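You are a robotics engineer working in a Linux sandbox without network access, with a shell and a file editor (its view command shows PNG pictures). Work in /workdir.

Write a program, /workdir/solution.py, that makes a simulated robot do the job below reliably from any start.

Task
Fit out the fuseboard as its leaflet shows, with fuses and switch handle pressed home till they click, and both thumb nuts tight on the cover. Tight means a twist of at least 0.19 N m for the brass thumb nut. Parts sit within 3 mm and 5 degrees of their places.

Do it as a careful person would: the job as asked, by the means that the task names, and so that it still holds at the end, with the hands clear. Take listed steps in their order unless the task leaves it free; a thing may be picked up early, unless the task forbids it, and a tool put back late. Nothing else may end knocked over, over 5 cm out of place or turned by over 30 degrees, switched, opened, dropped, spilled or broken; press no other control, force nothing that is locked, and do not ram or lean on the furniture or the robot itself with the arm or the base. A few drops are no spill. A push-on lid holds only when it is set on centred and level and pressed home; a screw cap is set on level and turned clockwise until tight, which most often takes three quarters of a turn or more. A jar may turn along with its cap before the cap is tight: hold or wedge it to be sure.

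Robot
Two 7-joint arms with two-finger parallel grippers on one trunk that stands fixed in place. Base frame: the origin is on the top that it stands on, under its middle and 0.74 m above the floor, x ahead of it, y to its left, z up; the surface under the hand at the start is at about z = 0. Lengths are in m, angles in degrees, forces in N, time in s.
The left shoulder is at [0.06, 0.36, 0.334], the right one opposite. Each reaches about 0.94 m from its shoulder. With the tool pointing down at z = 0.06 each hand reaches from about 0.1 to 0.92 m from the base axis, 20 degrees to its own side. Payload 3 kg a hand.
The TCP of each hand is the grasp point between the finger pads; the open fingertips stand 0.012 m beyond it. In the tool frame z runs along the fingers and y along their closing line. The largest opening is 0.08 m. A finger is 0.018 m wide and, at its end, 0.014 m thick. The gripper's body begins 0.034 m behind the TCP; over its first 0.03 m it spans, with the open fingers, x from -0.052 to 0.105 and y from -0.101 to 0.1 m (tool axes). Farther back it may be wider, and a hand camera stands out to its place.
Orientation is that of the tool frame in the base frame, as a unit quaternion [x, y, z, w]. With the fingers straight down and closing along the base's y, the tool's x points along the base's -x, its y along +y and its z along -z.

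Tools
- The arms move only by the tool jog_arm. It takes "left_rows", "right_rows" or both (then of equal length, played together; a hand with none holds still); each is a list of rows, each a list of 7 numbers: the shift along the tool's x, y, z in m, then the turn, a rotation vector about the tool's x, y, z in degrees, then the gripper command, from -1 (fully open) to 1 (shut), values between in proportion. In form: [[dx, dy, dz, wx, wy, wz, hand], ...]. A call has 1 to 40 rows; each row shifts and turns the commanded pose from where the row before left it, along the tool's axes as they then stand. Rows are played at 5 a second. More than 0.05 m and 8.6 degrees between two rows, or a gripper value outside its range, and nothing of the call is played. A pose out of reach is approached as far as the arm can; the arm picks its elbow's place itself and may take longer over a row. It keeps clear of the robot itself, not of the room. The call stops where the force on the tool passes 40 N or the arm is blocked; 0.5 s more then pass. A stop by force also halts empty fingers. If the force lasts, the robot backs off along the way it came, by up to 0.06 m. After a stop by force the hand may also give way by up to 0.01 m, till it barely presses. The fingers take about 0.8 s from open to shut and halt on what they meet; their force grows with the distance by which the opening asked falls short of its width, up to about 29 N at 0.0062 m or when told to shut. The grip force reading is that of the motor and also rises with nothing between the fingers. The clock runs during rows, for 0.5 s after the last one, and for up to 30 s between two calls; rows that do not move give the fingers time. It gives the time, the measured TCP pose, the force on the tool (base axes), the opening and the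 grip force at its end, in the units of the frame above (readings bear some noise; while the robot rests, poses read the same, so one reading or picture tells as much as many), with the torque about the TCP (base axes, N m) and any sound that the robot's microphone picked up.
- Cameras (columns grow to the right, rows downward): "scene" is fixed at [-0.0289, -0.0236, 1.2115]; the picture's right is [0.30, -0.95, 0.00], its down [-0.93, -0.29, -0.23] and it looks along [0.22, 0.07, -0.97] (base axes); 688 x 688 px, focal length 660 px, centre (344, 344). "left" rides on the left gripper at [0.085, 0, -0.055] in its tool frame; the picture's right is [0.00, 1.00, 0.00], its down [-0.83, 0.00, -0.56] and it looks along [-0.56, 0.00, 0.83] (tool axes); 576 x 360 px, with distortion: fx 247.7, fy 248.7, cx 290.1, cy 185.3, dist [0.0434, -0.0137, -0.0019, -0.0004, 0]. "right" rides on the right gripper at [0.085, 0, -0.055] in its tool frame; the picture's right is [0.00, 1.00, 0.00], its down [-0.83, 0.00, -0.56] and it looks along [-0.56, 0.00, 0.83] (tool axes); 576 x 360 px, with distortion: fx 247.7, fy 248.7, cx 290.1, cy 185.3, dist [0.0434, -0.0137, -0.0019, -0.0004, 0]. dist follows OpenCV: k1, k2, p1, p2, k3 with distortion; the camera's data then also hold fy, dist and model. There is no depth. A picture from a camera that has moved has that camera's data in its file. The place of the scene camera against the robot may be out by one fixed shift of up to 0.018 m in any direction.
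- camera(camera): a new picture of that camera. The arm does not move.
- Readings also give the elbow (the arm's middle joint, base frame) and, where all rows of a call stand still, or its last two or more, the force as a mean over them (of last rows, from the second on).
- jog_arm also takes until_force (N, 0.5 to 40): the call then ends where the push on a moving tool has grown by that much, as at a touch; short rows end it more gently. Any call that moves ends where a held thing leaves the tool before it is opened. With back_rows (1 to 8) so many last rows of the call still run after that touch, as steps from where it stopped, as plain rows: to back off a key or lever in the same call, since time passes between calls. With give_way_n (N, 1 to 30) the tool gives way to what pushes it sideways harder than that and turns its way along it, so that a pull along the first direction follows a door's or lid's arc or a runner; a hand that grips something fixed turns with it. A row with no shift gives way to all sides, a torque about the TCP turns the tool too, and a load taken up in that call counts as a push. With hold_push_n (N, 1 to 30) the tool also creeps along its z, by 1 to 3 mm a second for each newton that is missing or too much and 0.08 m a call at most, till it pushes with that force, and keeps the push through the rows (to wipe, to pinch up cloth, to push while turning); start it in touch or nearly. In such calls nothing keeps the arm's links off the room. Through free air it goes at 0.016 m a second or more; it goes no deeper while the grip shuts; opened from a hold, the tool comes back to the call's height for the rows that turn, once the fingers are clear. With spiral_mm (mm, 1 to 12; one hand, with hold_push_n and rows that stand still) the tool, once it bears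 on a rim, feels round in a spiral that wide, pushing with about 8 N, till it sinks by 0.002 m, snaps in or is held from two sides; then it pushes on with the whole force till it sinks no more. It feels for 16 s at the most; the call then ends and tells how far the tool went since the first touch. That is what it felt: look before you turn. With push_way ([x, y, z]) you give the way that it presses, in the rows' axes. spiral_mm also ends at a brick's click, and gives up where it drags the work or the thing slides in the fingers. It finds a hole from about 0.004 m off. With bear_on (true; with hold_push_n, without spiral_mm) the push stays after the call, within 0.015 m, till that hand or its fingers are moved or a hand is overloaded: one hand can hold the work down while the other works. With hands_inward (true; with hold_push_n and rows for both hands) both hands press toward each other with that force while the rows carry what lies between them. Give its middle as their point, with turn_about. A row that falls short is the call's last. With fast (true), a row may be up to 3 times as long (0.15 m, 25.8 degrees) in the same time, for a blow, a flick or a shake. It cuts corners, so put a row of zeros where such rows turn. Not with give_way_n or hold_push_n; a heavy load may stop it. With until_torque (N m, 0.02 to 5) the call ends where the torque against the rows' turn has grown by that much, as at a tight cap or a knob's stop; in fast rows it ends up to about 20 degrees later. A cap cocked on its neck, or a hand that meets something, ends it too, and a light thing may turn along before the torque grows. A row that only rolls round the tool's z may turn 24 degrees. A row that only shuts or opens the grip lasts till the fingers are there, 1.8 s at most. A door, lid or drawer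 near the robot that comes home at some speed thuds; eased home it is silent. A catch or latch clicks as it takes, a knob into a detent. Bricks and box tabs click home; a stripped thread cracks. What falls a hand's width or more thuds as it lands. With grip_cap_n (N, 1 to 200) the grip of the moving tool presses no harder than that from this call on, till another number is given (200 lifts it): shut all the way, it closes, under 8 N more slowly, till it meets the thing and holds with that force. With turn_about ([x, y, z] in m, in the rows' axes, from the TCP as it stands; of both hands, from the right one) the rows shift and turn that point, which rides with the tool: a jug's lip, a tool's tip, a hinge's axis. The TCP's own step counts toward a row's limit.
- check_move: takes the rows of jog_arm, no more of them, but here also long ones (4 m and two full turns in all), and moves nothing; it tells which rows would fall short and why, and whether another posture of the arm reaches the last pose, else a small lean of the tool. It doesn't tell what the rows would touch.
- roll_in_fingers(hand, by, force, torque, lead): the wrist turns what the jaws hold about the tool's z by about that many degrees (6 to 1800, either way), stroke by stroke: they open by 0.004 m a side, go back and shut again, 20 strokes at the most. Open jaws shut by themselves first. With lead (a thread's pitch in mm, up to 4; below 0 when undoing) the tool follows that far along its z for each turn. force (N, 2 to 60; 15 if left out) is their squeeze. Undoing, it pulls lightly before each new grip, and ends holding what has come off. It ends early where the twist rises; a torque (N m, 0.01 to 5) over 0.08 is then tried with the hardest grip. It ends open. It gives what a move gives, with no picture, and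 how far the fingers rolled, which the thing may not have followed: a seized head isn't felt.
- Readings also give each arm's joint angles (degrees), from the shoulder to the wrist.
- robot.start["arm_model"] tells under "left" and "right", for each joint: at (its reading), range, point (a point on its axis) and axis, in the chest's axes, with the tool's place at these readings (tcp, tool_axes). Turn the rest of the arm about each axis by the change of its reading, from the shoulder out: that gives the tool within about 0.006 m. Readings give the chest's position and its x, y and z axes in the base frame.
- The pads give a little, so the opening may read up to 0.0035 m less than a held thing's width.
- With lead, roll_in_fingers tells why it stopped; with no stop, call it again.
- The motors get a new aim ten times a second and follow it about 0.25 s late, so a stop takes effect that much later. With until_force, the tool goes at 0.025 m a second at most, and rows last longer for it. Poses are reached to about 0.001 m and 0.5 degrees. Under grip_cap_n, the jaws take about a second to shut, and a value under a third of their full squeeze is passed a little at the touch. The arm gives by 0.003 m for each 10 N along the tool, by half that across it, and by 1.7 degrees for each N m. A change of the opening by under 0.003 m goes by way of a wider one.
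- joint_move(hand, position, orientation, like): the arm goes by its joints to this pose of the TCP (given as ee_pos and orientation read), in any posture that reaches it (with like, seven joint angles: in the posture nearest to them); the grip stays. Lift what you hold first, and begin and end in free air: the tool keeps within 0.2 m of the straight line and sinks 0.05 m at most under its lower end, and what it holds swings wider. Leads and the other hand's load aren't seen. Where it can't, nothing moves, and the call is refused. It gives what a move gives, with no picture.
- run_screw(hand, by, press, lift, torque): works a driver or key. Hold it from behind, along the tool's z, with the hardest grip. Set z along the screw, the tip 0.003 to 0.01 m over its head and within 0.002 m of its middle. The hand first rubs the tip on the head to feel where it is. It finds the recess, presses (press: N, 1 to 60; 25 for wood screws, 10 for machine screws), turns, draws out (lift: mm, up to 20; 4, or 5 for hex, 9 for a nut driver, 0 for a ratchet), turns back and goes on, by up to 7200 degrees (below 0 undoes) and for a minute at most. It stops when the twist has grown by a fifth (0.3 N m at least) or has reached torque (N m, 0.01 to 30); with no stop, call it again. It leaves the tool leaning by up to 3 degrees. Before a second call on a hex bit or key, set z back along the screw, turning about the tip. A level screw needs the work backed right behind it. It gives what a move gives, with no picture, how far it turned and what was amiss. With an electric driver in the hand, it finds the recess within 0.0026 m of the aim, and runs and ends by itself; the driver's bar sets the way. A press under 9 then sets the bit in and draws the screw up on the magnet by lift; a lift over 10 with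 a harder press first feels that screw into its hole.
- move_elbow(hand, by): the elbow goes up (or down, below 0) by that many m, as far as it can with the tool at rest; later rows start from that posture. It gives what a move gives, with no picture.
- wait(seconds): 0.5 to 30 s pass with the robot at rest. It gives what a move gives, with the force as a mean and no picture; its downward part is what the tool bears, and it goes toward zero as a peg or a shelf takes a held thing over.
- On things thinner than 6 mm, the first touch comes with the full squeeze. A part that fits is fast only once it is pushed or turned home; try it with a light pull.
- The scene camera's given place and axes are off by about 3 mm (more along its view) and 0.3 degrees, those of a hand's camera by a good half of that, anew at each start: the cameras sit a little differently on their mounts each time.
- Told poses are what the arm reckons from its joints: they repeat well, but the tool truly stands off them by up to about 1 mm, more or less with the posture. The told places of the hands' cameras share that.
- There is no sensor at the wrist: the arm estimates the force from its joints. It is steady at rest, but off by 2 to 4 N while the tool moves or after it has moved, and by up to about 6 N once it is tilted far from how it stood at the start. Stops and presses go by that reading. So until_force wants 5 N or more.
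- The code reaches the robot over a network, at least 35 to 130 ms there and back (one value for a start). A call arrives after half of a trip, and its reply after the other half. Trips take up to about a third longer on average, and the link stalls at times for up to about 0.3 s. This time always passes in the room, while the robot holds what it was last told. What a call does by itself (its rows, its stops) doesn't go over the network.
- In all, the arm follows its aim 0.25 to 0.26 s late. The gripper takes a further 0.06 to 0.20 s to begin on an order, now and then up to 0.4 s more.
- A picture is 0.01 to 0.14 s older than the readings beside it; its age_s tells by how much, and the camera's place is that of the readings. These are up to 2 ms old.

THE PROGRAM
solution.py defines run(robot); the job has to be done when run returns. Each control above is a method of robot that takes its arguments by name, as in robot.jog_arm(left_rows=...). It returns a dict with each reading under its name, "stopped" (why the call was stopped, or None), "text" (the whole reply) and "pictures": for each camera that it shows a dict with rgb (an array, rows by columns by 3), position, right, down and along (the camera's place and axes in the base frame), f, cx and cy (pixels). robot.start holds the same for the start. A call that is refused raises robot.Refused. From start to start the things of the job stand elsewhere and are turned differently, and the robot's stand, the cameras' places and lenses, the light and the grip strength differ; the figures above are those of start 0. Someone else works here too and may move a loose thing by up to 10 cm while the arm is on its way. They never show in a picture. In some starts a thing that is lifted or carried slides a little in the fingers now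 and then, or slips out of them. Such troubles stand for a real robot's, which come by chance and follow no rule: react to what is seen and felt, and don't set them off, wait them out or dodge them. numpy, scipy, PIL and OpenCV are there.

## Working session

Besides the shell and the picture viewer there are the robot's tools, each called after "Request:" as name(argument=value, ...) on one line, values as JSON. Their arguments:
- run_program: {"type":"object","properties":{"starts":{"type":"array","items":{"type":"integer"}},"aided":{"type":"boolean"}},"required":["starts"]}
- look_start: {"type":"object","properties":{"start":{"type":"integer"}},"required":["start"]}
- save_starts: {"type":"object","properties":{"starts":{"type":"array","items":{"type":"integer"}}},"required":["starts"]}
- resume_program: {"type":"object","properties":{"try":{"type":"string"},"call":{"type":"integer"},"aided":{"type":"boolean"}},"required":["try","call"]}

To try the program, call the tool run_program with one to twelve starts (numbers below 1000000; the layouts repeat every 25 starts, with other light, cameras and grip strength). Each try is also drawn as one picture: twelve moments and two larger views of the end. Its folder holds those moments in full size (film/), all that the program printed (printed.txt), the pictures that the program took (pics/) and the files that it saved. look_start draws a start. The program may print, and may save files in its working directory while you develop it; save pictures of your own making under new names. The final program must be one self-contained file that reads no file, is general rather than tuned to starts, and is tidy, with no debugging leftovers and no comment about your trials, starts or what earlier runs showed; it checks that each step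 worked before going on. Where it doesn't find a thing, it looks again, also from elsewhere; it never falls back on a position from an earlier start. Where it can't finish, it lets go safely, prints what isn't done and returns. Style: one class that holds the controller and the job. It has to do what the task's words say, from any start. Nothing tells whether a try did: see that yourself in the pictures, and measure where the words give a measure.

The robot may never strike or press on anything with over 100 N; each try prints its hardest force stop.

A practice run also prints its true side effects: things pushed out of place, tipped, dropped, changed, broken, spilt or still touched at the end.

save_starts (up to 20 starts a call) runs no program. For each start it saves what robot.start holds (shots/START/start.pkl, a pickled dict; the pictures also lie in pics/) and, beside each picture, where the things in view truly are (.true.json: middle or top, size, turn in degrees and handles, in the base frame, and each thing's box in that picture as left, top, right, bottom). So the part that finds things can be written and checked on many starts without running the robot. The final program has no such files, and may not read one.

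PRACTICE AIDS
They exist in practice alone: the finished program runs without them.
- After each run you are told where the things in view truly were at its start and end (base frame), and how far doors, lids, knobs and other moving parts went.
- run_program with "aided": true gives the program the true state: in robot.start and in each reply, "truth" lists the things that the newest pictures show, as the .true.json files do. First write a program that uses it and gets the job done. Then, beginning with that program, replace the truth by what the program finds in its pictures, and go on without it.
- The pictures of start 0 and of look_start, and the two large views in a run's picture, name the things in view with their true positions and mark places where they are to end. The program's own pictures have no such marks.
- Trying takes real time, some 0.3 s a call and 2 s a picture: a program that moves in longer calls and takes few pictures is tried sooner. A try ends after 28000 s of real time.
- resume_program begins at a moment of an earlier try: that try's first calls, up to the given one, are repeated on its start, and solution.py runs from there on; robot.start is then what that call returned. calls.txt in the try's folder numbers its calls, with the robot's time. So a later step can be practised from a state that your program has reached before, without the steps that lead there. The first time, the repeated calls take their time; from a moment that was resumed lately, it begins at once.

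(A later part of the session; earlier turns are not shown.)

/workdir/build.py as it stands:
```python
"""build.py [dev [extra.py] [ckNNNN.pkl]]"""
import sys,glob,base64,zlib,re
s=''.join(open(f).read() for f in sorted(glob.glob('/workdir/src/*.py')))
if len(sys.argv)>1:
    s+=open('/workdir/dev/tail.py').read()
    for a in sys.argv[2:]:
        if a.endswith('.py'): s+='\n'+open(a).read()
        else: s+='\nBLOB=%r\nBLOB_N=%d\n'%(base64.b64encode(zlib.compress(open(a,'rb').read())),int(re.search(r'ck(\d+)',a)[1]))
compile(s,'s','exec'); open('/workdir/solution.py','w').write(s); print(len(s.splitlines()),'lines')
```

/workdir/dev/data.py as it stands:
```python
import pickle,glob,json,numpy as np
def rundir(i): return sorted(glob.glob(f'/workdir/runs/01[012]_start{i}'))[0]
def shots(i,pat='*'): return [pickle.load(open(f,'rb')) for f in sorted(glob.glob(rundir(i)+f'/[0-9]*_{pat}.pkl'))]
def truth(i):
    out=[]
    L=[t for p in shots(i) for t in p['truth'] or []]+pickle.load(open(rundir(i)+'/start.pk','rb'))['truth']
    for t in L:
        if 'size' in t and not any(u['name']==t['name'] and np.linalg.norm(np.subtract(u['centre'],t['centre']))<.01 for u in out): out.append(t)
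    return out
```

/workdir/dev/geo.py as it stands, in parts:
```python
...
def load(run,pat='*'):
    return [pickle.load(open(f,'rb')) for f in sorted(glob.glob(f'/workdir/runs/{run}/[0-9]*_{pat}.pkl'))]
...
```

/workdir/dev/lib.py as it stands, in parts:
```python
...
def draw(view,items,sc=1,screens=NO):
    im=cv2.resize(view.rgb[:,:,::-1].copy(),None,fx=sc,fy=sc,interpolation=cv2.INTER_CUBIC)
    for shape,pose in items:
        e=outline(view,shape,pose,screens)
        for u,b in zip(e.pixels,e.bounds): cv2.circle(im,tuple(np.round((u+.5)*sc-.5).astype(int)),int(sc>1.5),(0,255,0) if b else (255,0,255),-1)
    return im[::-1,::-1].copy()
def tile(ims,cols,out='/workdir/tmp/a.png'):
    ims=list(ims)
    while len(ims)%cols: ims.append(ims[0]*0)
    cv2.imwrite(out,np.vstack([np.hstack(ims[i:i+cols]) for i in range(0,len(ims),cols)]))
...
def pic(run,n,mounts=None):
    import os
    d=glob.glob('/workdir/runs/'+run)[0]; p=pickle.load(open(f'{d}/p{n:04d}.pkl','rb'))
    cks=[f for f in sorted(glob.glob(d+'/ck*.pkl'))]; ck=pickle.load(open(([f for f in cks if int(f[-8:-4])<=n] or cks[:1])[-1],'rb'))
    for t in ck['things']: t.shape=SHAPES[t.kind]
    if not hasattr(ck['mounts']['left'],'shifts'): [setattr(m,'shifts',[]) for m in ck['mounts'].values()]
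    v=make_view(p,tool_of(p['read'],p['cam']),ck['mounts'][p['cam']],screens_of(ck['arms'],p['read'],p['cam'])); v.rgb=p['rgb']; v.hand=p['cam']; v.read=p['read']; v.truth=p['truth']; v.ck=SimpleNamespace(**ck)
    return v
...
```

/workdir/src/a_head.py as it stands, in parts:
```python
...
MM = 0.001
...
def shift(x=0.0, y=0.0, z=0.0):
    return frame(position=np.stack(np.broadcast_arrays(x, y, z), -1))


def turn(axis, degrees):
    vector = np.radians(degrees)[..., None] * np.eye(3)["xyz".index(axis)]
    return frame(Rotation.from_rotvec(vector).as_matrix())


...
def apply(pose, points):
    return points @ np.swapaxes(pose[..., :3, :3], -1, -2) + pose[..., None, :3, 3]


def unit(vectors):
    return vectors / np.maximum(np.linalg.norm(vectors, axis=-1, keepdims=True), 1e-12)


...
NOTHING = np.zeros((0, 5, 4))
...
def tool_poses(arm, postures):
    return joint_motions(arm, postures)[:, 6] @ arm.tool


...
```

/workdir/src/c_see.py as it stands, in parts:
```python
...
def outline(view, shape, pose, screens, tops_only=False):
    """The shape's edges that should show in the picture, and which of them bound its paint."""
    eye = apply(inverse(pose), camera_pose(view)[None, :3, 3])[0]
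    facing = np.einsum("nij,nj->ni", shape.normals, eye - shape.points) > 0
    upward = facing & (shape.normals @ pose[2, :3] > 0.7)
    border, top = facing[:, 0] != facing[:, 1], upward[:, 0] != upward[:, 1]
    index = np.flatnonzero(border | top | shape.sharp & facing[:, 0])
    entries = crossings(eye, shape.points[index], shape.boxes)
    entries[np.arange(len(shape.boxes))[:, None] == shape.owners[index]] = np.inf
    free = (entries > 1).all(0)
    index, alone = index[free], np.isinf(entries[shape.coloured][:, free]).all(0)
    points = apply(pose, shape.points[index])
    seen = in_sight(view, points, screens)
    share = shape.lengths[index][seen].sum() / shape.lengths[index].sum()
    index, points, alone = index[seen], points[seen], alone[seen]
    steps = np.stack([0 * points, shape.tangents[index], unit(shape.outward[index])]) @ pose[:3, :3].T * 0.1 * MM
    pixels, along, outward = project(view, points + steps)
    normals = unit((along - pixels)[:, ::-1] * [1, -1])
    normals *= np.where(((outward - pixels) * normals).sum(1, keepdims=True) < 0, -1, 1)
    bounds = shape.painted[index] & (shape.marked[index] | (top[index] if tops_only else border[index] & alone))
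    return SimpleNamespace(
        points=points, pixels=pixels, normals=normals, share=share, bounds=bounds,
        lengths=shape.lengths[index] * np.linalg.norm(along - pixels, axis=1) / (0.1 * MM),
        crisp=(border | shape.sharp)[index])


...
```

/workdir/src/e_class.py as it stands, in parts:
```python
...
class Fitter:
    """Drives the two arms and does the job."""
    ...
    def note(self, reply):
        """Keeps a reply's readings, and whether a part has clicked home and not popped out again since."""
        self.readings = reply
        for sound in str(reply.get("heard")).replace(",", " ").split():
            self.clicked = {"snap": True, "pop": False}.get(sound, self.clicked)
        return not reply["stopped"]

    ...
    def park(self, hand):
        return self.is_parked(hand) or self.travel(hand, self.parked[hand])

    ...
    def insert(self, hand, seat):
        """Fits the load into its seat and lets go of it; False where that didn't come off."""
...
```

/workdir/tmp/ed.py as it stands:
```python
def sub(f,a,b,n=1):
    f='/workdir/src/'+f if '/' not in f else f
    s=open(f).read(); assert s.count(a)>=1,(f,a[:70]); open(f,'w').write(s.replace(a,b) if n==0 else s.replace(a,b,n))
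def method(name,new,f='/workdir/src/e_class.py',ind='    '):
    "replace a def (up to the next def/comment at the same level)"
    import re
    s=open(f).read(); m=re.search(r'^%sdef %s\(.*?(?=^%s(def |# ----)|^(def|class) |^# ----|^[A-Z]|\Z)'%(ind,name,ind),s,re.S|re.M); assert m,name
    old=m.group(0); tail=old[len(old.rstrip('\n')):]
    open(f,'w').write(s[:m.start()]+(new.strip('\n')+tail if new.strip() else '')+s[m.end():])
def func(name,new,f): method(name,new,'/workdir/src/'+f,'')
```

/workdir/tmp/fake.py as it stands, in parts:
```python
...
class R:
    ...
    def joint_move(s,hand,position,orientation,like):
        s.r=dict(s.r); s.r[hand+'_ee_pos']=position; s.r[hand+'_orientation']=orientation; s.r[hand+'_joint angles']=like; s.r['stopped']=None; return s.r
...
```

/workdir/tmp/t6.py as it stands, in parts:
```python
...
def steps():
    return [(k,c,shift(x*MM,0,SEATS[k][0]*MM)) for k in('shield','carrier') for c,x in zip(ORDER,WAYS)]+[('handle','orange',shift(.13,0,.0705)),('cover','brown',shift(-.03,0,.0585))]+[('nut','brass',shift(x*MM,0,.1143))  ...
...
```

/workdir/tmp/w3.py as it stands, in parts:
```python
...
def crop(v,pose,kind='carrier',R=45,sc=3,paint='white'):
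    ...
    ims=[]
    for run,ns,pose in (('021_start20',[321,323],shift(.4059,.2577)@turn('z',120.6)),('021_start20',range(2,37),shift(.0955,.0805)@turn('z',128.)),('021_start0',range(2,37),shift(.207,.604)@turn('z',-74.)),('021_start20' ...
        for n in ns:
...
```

```bash
cd /workdir; export OMP_NUM_THREADS=1 OPENBLAS_NUM_THREADS=1; cat > tmp/e22.py <<'EOF'
import sys; sys.path.insert(0,'/workdir/tmp')
from ed import *
C='c_see.py'
sub(C,"""    steps = np.stack([0 * points, shape.tangents[index], unit(shape.outward[index])]) @ pose[:3, :3].T * 0.1 * MM
""","""    steps = np.stack([0 * points, shape.tangents[index], unit(shape.outward[index])]) @ pose[:3, :3].T * 0.1 * MM
    if tops_only:
        top = top[index] & (points[:, 2] > apply(pose, shape.corners)[:, 2].max() - 8 * MM)
        steps[2, top, 2] = 0
""")
sub(C,"(top[index] if tops_only else border[index] & alone))","(top if tops_only else border[index] & alone))")
EOF
python tmp/e22.py; python dev/sum.py 021_start20 489 516 150 | grep -i "white carrier\|^#" | cut -c1-150 | head -30; cat > tmp/w4.py <<'EOF'
import sys; sys.path.insert(0,'tmp')
from w3 import *
ims=[]
lying=shift(.414,.2452,.0139)@turn('z',121.)@turn('y',97.)
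ck=pickle.load(open('runs/021_start20/ck0489.pkl','rb')); lying=[t.pose for t in ck['things'] if t.kind=='carrier' and t.paint=='white' and t.seat is None][0]
for run,ns,pose in (('021_start20',[323],shift(.4059,.2577)@turn('z',120.6)),('021_start20',[22,30],shift(.0955,.0805)@turn('z',128.)),('021_start20',range(490,530),lying)):
    for n in ns:
        try: v=pic(run,n)
        except FileNotFoundError: continue
        c=crop(v,pose,R=51,sc=2)
        if c is not None: cv2.putText(c,str(n),(3,195),0,.55,(0,0,255),2); ims.append(c)
tile(ims[:14],7)
EOF
python tmp/w4.py
```

```text
#489 t855 r 3  (285.3 -23.0 184.8 y-89.8 l159.8) F [-0.4 -2.0 1.5] Tz 0.02 w52.3
> fetch <white carrier (414.0 245.2 13.9 y121.0 l97.0) 0.76> <plan rightDETOUR c6.4 pick(433.7 212.4 18.8 y-59.0 l147.0) hold(-29.4 0.0 24.9 y-0.0 l11
#490 t857 r 1  (285.4 -23.2 184.9 y-89.8 l159.8) F [-0.4 -2.0 2.0] Tz 0.05 w52.3
#491 t860 joint r   (453.1 180.4 184.6 y-58.8 l146.9) F [0.2 0.9 -0.7] Tz 0.33 w52.3
obs <white carrier (415.2 244.1 13.9 y120.7 l97.0) 0.79> moved 1.6 0.3
#494 t861 r 5  (435.1 212.2 59.0 y-58.8 l146.9) F [-0.4 -1.3 1.9] Tz 0.2 w52.3
obs <white carrier None -0.04>   LOST
#496 t864 r 6  (453.3 180.2 185.7 y-59.0 l146.9) F [-1.3 -0.9 0.2] Tz 0.19 w52.3
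> search [<white carrier None -0.04>] [0.424 0.229 0.012] 0
#497 t865 l 1  (147.3 885.5 290.2 y-144.7 l179.8) F [1.1 -0.3 0.3] Tz -0.12 w0.0
#498 t867 joint r   (302.0 -26.6 361.1 y-22.5 l179.7) F [0.4 -0.8 1.9] Tz -0.08 w52.3
#499 t871 joint r   (518.8 -477.2 312.7 y-120.0 l171.9) F [-0.3 -1.5 1.1] Tz -0.03 w52.3
#500 t874 joint r   (147.5 -884.7 290.8 y144.4 l179.8) F [0.5 -0.7 0.9] Tz -0.04 w52.3
#501 t877 joint l   (478.8 573.9 279.4 y161.2 l163.3) F [1.7 0.9 -1.3] Tz -0.05 w0.0
#502 t880 joint l   (436.9 192.5 287.2 y110.5 l146.1) F [1.2 0.4 -0.5] Tz -0.02 w0.0
#504 t881 joint r   (147.5 -884.7 290.7 y144.5 l179.7) F [0.0 -0.1 0.8] Tz 0.12 w52.3
#505 t883 joint l   (457.1 247.9 286.8 y-149.6 l146.0) F [0.5 -1.7 0.7] Tz -0.23 w0.0
obs <white carrier (413.0 245.2 13.7 y120.8 l97.0) 0.61>  NEW
<white carrier (413.0 245.2 13.7 y120.8 l97.0) 0.61>
<white carrier (285.3 -4.0 63.7 y-90.0 l0.0) 0.63> seated
> fetch <white carrier (413.0 245.2 13.7 y120.8 l97.0) 0.61> <plan rightDETOUR c6.5 pick(431.9 213.4 19.4 y-59.2 l147.0) hold(-27.9 -0.0 24.9 y-0.0 l1
#507 t888 joint l   (146.9 885.1 290.4 y-144.5 l179.9) F [2.1 0.4 0.1] Tz -0.04 w0.0
#508 t889 r 1  (147.5 -884.7 290.7 y144.5 l179.7) F [-1.0 0.2 -0.1] Tz 0.12 w52.3
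#509 t893 joint r   (461.1 -454.1 360.8 y-118.9 l179.8) F [0.7 -1.9 1.4] Tz 0.06 w52.3
#510 t896 joint r   (451.3 180.9 185.5 y-59.2 l147.1) F [-0.8 0.3 0.5] Tz -0.09 w52.3
obs <white carrier (415.0 244.0 13.7 y120.7 l97.0) 0.78> moved 2.4 0.0
#513 t898 r 5  (434.6 211.5 59.6 y-59.1 l147.2) F [-1.0 -0.8 1.1] Tz 0.1 w52.3
obs <white carrier None -0.04>   LOST
#515 t901 r 6  (450.6 181.5 185.1 y-59.1 l147.2) F [-0.7 0.1 -0.1] Tz 0.05 w52.3
> search [<white carrier None -0.04>] [0.423 0.229 0.011] 1
```

View /workdir/tmp/a.png

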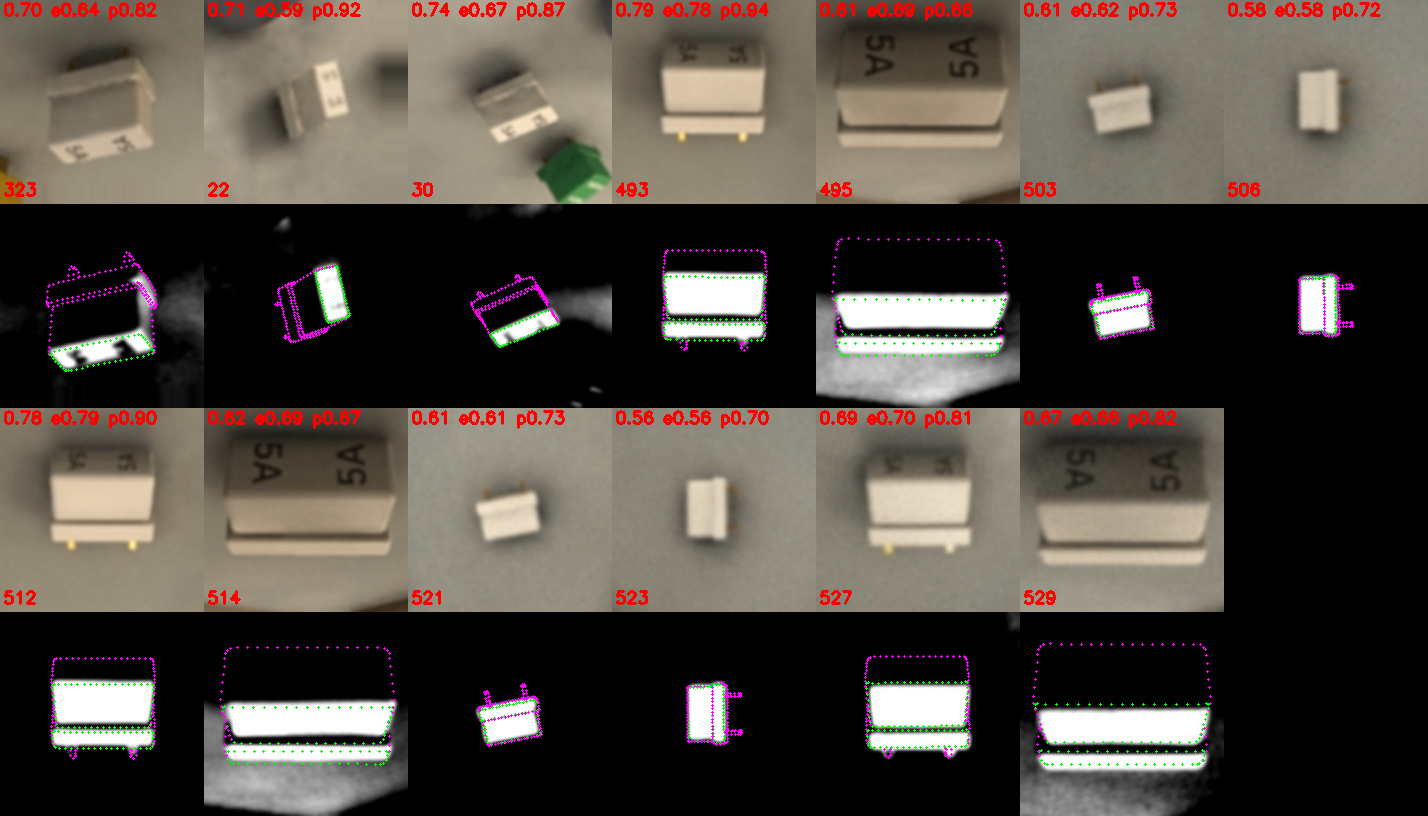

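```bash
cd /workdir; cat > dev/x_like.py <<'EOF'
def experiment(robot):
    f = Fitter(robot); R = robot._r
    f.park("right"); f.park("left"); f.unseen = NOTHING
    def go(hand, q):
        t = tool_poses(f.arms[hand], np.radians([q]))[0]
        try:
            r = R.joint_move(hand=hand, position=t[:3, 3].tolist(), orientation=Rotation.from_matrix(t[:3, :3]).as_quat().tolist(), like=list(map(float, q)))
            f.note(r); f.aims[hand] = t; print(hand[0], q, "->", np.round(r[hand + "_joint angles"]), "t%.0f" % r["clock"], r["stopped"] or "")
        except R.Refused as e: print(hand[0], q, "REFUSED", t[:3, 3].round(2))
    home = [-80, -25, 0, 140, 0, 65, -45]
    for q in ([-143, 0, 63, 125, 0, 55, -45], [-143, -10, 63, 130, 0, 55, -45], [-143, 10, 63, 120, 0, 55, -45], [-143, -25, 63, 135, 0, 55, -45], [-143, 25, 63, 110, 0, 55, -45],
              [-20, -10, -60, 130, 0, 55, -45], [-20, 10, -60, 120, 0, 55, -45], [10, -25, -90, 130, 0, 55, -45], [-160, -25, 80, 130, 0, 55, -45]):
        go("right", q); go("right", home)
    go("right", [-143, -15, 63, 130, 0, 55, -45]); go("right", [-143, -15, 63, 130, 0, 55, -45])
    for by in (0.02, -0.04):
        r = R.move_elbow(hand="right", by=by); print("elbow", by, np.round(r["right_joint angles"]))
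EOF
python build.py dev dev/x_like.py
```

```text
1836 lines
```

Request:
run_program(starts=[20], aided=true)

```text
start 20: the program ran to its end; ended at 61 s after 25 calls; force stops 0; side effects: none; picture: runs/022_start20/film.png
truly, at the start (base frame, m): spare fuseboard middle [0.285, -0.05, 0.06], turned -90.0 degrees; red fuse shield middle [0.335, -0.469, 0.008], turned -76.0 degrees; blue fuse shield middle [0.095, -0.041, 0.008], turned 44.0 degrees; white fuse shield middle [0.209, -0.303, 0.008], turned -14.0 degrees; green fuse shield middle [0.316, -0.4, 0.008], turned -174.0 degrees; white fuse shield middle [0.442, -0.094, 0.008], turned -163.0 degrees; yellow fuse shield middle [0.477, -0.184, 0.008], turned -22.0 degrees; clear fuse cover middle [0.343, 0.468, 0.033], turned 178.0 degrees; red fuse carrier middle [0.423, 0.127, 0.02], turned -82.0 degrees; blue fuse carrier middle [0.42, -0.006, 0.02], turned -52.0 degrees; white fuse carrier middle [0.096, 0.08, 0.02], turned 128.0 degrees; green fuse carrier middle [0.027, 0.155, 0.02], turned -21.0 degrees; white fuse carrier middle [0.406, 0.258, 0.02], turned -59.0 degrees; yellow fuse carrier middle [0.457, 0.374, 0.02], turned 140.0 degrees; main switch handle middle [0.515, -0.378, 0.012], turned 96.0 degrees; brass thumb nut middle [0.4, -0.378, 0.007], turned 20.0 degrees
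truly, at the end (base frame, m): spare fuseboard middle [0.285, -0.05, 0.06], turned -90.0 degrees; red fuse shield middle [0.335, -0.469, 0.008], turned -76.0 degrees; blue fuse shield middle [0.095, -0.041, 0.008], turned 44.0 degrees; white fuse shield middle [0.209, -0.303, 0.008], turned -14.0 degrees; green fuse shield middle [0.316, -0.4, 0.008], turned -174.0 degrees; white fuse shield middle [0.442, -0.094, 0.008], turned -163.0 degrees; yellow fuse shield middle [0.477, -0.184, 0.008], turned -22.0 degrees; clear fuse cover middle [0.343, 0.468, 0.033], turned 178.0 degrees; red fuse carrier middle [0.423, 0.127, 0.02], turned -82.0 degrees; blue fuse carrier middle [0.42, -0.006, 0.02], turned -52.0 degrees; white fuse carrier middle [0.096, 0.08, 0.02], turned 128.0 degrees; green fuse carrier middle [0.027, 0.155, 0.02], turned -21.0 degrees; white fuse carrier middle [0.406, 0.258, 0.02], turned -59.0 degrees; yellow fuse carrier middle [0.457, 0.374, 0.02], turned 140.0 degrees; main switch handle middle [0.515, -0.378, 0.012], turned 96.0 degrees; brass thumb nut middle [0.4, -0.378, 0.007], turned 20.0 degrees
r [-143, 0, 63, 125, 0, 55, -45] -> [-130.    0.   50.  125.   -0.   55.  -45.] t10 
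r [-80, -25, 0, 140, 0, 65, -45] -> [-80. -25.  -0. 140.  -0.  65. -45.] t12 
r [-143, -10, 63, 130, 0, 55, -45] -> [-137.   -8.   58.  130.   -2.   55.  -43.] t15 
r [-80, -25, 0, 140, 0, 65, -45] -> [-80. -25.  -0. 140.  -0.  65. -45.] t17 
r [-143, 10, 63, 120, 0, 55, -45] -> [-138.    9.   58.  120.    2.   55.  -47.] t20 
r [-80, -25, 0, 140, 0, 65, -45] -> [-80. -25.  -0. 140.  -0.  65. -45.] t22 
r [-143, -25, 63, 135, 0, 55, -45] -> [-139.  -22.   59.  135.   -4.   55.  -42.] t25 
r [-80, -25, 0, 140, 0, 65, -45] -> [-80. -25.  -0. 140.   0.  65. -45.] t27 
r [-143, 25, 63, 110, 0, 55, -45] -> [-140.   23.   60.  110.    2.   55.  -47.] t30 
r [-80, -25, 0, 140, 0, 65, -45] -> [-80. -25.  -0. 140.  -0.  65. -44.] t32 
r [-20, -10, -60, 130, 0, 55, -45] -> [-19. -10. -60. 130.  -0.  55. -45.] t35 
r [-80, -25, 0, 140, 0, 65, -45] -> [-79. -25.  -1. 140.  -0.  65. -45.] t37 
r [-20, 10, -60, 120, 0, 55, -45] -> [-20.  10. -60. 120.  -1.  55. -45.] t39 
r [-80, -25, 0, 140, 0, 65, -45] -> [-80. -25.  -0. 140.  -0.  65. -45.] t42 
r [10, -25, -90, 130, 0, 55, -45] -> [ 10. -25. -90. 130.  -0.  55. -45.] t45 
r [-80, -25, 0, 140, 0, 65, -45] -> [-80. -25.  -0. 140.  -0.  65. -45.] t48 
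r [-160, -25, 80, 130, 0, 55, -45] -> [-159.  -22.   79.  130.   -4.   56.  -42.] t51 
r [-80, -25, 0, 140, 0, 65, -45] -> [-80. -25.  -0. 140.  -0.  65. -45.] t54 
r [-143, -15, 63, 130, 0, 55, -45] -> [-138.  -13.   58.  130.   -3.   55.  -42.] t57 
r [-143, -15, 63, 130, 0, 55, -45] -> [-138.  -13.   58.  130.   -3.   55.  -42.] t58 
elbow 0.02 [-108.   -7.   30.  130.  -12.   56.  -36.]
elbow -0.04 [-158.  -29.   75.  129.   18.   57.  -58.]
calls 3 clock 7.9 cpu 1
```

```bash
cd /workdir; python dev/sum.py 021_start1 604 660 175 | cut -c1-175 | grep -v "^<[a-zA-Z]* [a-z]* (" | head -56
```

```text
#604 t1159 l 6  (290.6 -410.1 184.9 y45.1 l160.0) F [-3.1 -2.3 1.3] Tz -0.21 w23.8
< fetch True
> insert left (80.0 0.0 114.3 y0.0 l0.0)
#605 t1162 joint l   (291.1 -78.6 185.2 y15.1 l160.1) F [-2.9 -2.2 1.7] Tz -0.09 w23.8
< way_to <way (284.1 -80.7 134.1 y15.0 l159.9)>
< measure_load <ns>  hold (7.9 0.3 18.2 y46.8 l159.9) score 0.85 TRUE err [ 0.3 -0.6  0.4] yaw 69.0 tilt 0 z [0.165 0.179]
< measure_board (285.5 0.6 0.1 y-89.8 l0.1)  score 0.39
#608 t1163 l 3  (285.0 -79.2 147.1 y15.2 l159.8) F [-1.1 -1.7 1.9] Tz 0.03 w23.8
< measure_load <ns>  hold (7.9 0.3 18.2 y46.8 l159.9) score 0.87 TRUE err [ 0.1 -0.2  0.3] yaw 69.0 tilt 0 z [0.127 0.141]
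< measure_board (285.6 0.1 -0.9 y-89.8 l0.0)  score 0.32
#610 t1164 l 1  (285.2 -79.5 140.0 y15.2 l159.8) F [-2.1 -1.9 1.4] Tz 0.05 w23.8
> press_home left (284.6 -79.9 133.2 y15.2 l159.9) False
#611 t1166 l 3 uf7 (284.7 -79.9 133.9 y15.1 l159.8) F [-1.9 -2.3 1.9] Tz -0.03 w23.5 STOP stopped in row 3 (left hand): the force on the tool changed by as much as was
< press_home True
#612 t1167 l 1  (284.7 -79.9 133.9 y15.2 l159.8) F [-1.7 -2.2 1.8] Tz -0.05 w23.5
#613 t1168 l 1  (284.6 -79.9 133.9 y15.0 l160.1) F [-1.6 -2.5 1.4] Tz -0.2 w35.7
#614 t1169 l 4  (284.4 -79.6 179.3 y15.1 l160.1) F [-2.8 -1.2 1.6] Tz -0.15 w35.7
> is_seated left <brass nut None 0.87> (80.0 0.0 114.3 y60.0 l0.0)
< measure_board (285.3 0.2 -0.1 y-90.0 l0.0)  score 0.40
< is_seated False  <brass nut None 0.00>TRUE err [0.9 0.1 0.3] yaw 72.0 tilt 0 z [0.114 0.128]
#616 t1170 l 2  (290.0 -78.6 184.9 y15.1 l160.1) F [-2.1 -2.1 1.0] Tz -0.34 w35.7
< insert False
> search [<brass nut None 0.00>] [ 0.29  -0.079  0.185] 0
#617 t1172 r 1  (147.0 -885.2 290.1 y144.7 l179.8) F [1.4 0.3 -0.3] Tz 0.03 w0.0
#618 t1176 joint l   (571.1 438.3 240.8 y114.9 l168.3) F [-1.6 -2.5 2.2] Tz -0.14 w35.7
#619 t1179 joint l   (147.6 885.6 290.1 y-144.7 l179.6) F [-2.7 0.1 1.7] Tz -0.14 w35.7
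#620 t1182 joint r   (495.3 -503.9 276.9 y163.4 l161.9) F [1.6 0.3 -1.1] Tz 0.13 w0.0
#621 t1183 joint r   (328.1 -78.4 287.2 y-179.4 l146.1) F [1.2 -0.9 -0.8] Tz -0.08 w0.0
#623 t1186 joint l   (148.2 885.4 289.7 y-144.8 l179.8) F [-2.0 -0.8 2.7] Tz -0.06 w35.7
#624 t1188 joint r   (282.5 -41.0 287.0 y-79.2 l145.9) F [0.8 -0.7 0.9] Tz -0.04 w0.0
obs <brass nut (284.6 -80.5 109.5 y0.0 l0.1) 0.55>  NEW
mount left [-1.1957 -0.1873 -0.6035] [-0.0116 -0.002  -0.0989]
mount right [ 1.057  -0.7196 -1.436 ] [-0.0197  0.0416  0.2001]
< search None
< plan_next_move <plan left c0.9 pick(284.6 -80.5 126.0 y-75.0 l180.0) hold(0.0 0.0 16.5 y-75.0 l179.9) open 35.8 to(285.9 -79.9 114.3 y120.2 l0.0)> 1.3s
> fetch <brass nut (284.6 -80.5 109.5 y0.0 l0.1) 0.55> <plan left c0.9 pick(284.6 -80.5 126.0 y-75.0 l180.0) hold(0.0 0.0 16.5 y-75.0 l179.9) open 35.8 to(285.9 -79.9 114.3 y1
#626 t1191 joint r   (509.3 -448.6 274.6 y-145.4 l163.6) F [1.3 -0.6 -0.3] Tz -0.03 w0.0
#627 t1193 joint r   (146.1 -885.9 289.8 y144.7 l179.8) F [2.0 -0.9 -0.3] Tz 0.07 w0.0
#628 t1194 l 1  (148.2 885.2 289.9 y-144.8 l179.8) F [-3.2 -1.1 1.7] Tz -0.25 w35.7
#629 t1197 joint l   (571.6 438.6 241.1 y70.0 l179.7) F [0.3 -2.3 0.7] Tz 0.08 w35.7
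#630 t1200 joint l   (284.6 -81.1 196.1 y-75.2 l179.8) F [-1.1 -2.0 0.5] Tz -0.07 w35.7
obs <brass nut (283.9 -78.7 112.5 y-0.0 l2.0) 0.43> moved 3.6 2.1
#633 t1201 l 1  (284.8 -79.5 168.9 y-75.1 l177.9) F [-2.4 -1.7 1.9] Tz -0.17 w35.7
obs <brass nut (284.2 -79.3 113.9 y-0.0 l1.6) 0.49> moved 1.5 0.5
#635 t1203 l 8 uf9 (284.6 -79.7 129.8 y-75.1 l178.4) F [-2.4 -1.4 1.8] Tz 0.15 w35.7
#636 t1204 l 1  (284.5 -79.7 130.0 y-75.1 l178.4) F [-2.3 -1.8 1.8] Tz 0.1 w23.8
#638 t1205 l 2  (285.1 -78.9 150.6 y-75.1 l178.4) F [-0.6 -4.4 1.3] Tz -0.19 w23.5
#639 t1206 l 2  (284.9 -80.0 196.2 y-75.0 l179.8) F [-1.4 -3.0 0.2] Tz 0.09 w23.5
< fetch True
> insert left (80.0 0.0 114.3 y0.0 l0.0)
#640 t1208 joint l   (287.1 -80.3 185.1 y-45.2 l179.8) F [-1.9 -1.8 -0.4] Tz 0.02 w23.5
< way_to <way (286.5 -79.9 130.8 y-44.9 l179.9)>
< measure_load <ns>  hold (1.1 0.3 20.8 y-75.1 l179.9) score 0.65 TRUE err [-0.4 -0.3  0.3] yaw 105.0 tilt 1 z [0.164 0.179]
< measure_board (284.0 0.4 -0.9 y-90.1 l0.2)  score 0.44
#643 t1209 l 3  (283.9 -78.9 147.0 y-45.2 l179.8) F [-1.1 -2.7 2.6] Tz 0.02 w23.5
< measure_load <ns>  hold (1.1 0.3 20.8 y-75.1 l179.9) score 0.63 TRUE err [-0.6  0.1 -0.8] yaw 105.0 tilt 2 z [0.126 0.141]
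```

```bash
cd /workdir; export OMP_NUM_THREADS=1 OPENBLAS_NUM_THREADS=1; cat > tmp/w5.py <<'EOF'
import sys; sys.path.insert(0,'dev')
from lib import *
ims=[]
for run,n in (('021_start1',615),('021_start1',609),('021_start20',102),('021_start20',104)):
    try: v=pic(run,n)
    except FileNotFoundError: v=pic(run,n+1); print(n+1)
    ims.append(draw(v,[],1.3))
tile(ims,2)
EOF
python dev/sum.py 021_start20 93 108 150 | cut -c1-150; grep -n "camera" runs/021_start20/log.txt | sed -n '36,46p' | tr -s ' ' | tr '\n' ' '; python tmp/w5.py
```

```text
obs <blue shield (95.3 -41.7 0.3 y44.4 l0.0) 0.64> moved 0.6 0.3
#94 t197 l 5  (97.0 -43.7 61.5 y134.5 l139.7) F [0.9 -0.4 0.3] Tz -0.02 w37.9
obs <blue shield (95.8 -41.7 0.2 y44.3 l0.0) 0.78> moved 0.5 0.1
#96 t199 l 9 uf9 (97.8 -43.6 21.4 y134.1 l139.7) F [1.8 0.1 -1.7] Tz 0.15 w37.9
#97 t200 l 1  (97.9 -43.5 21.4 y134.1 l139.8) F [2.0 0.1 -1.3] Tz 0.18 w26.4
#99 t201 l 2  (97.5 -43.2 40.9 y134.1 l139.7) F [0.4 -0.4 -1.2] Tz -0.15 w26.4
#100 t204 l 6  (128.9 -75.1 185.0 y134.9 l139.9) F [2.1 -0.1 -1.2] Tz -0.07 w26.4
< fetch True
> set_down left arr(1 4 4)
#101 t205 joint l   (144.4 -150.6 184.6 y149.9 l139.9) F [2.1 0.4 -1.8] Tz -0.02 w26.4
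< way_to <way (102.5 -125.9 21.5 y149.9 l139.8)>
< measure_load <ns>  hold (-11.9 -0.5 18.1 y89.9 l139.8) score -0.34 TRUE err [ 1.  -0.7  0.1] yaw 60.0 tilt 0 z [0.163 0.179]
#104 t207 l 5  (101.9 -126.1 51.0 y150.1 l139.9) F [1.8 -0.5 -0.9] Tz 0.05 w26.4
< measure_load <ns>  hold (-11.9 -0.5 18.1 y89.9 l139.8) score 0.00 TRUE err [ 0.5 -0.2 -0.5] yaw 60.0 tilt 0 z [0.03 0.046]
#106 t210 l 11 uf8 (102.0 -126.4 21.5 y150.0 l139.7) F [2.3 -0.1 0.1] Tz 0.07 w26.4
#107 t211 l 1  (102.1 -126.3 21.5 y150.1 l139.8) F [2.3 -0.6 0.3] Tz 0.11 w26.4
#108 t212 l 1  (102.0 -126.3 21.3 y150.1 l139.8) F [2.3 -0.3 -1.1] Tz 0.1 w38.4
256: #126 camera left 262: #128 camera left 274: #134 camera left 288: #139 camera left 293: #141 camera left 299: #144 camera left 308: #149 camera left 314: #151 camera left 326: #157 camera left 366: #170 camera right 371: #172 camera right 103
105
```

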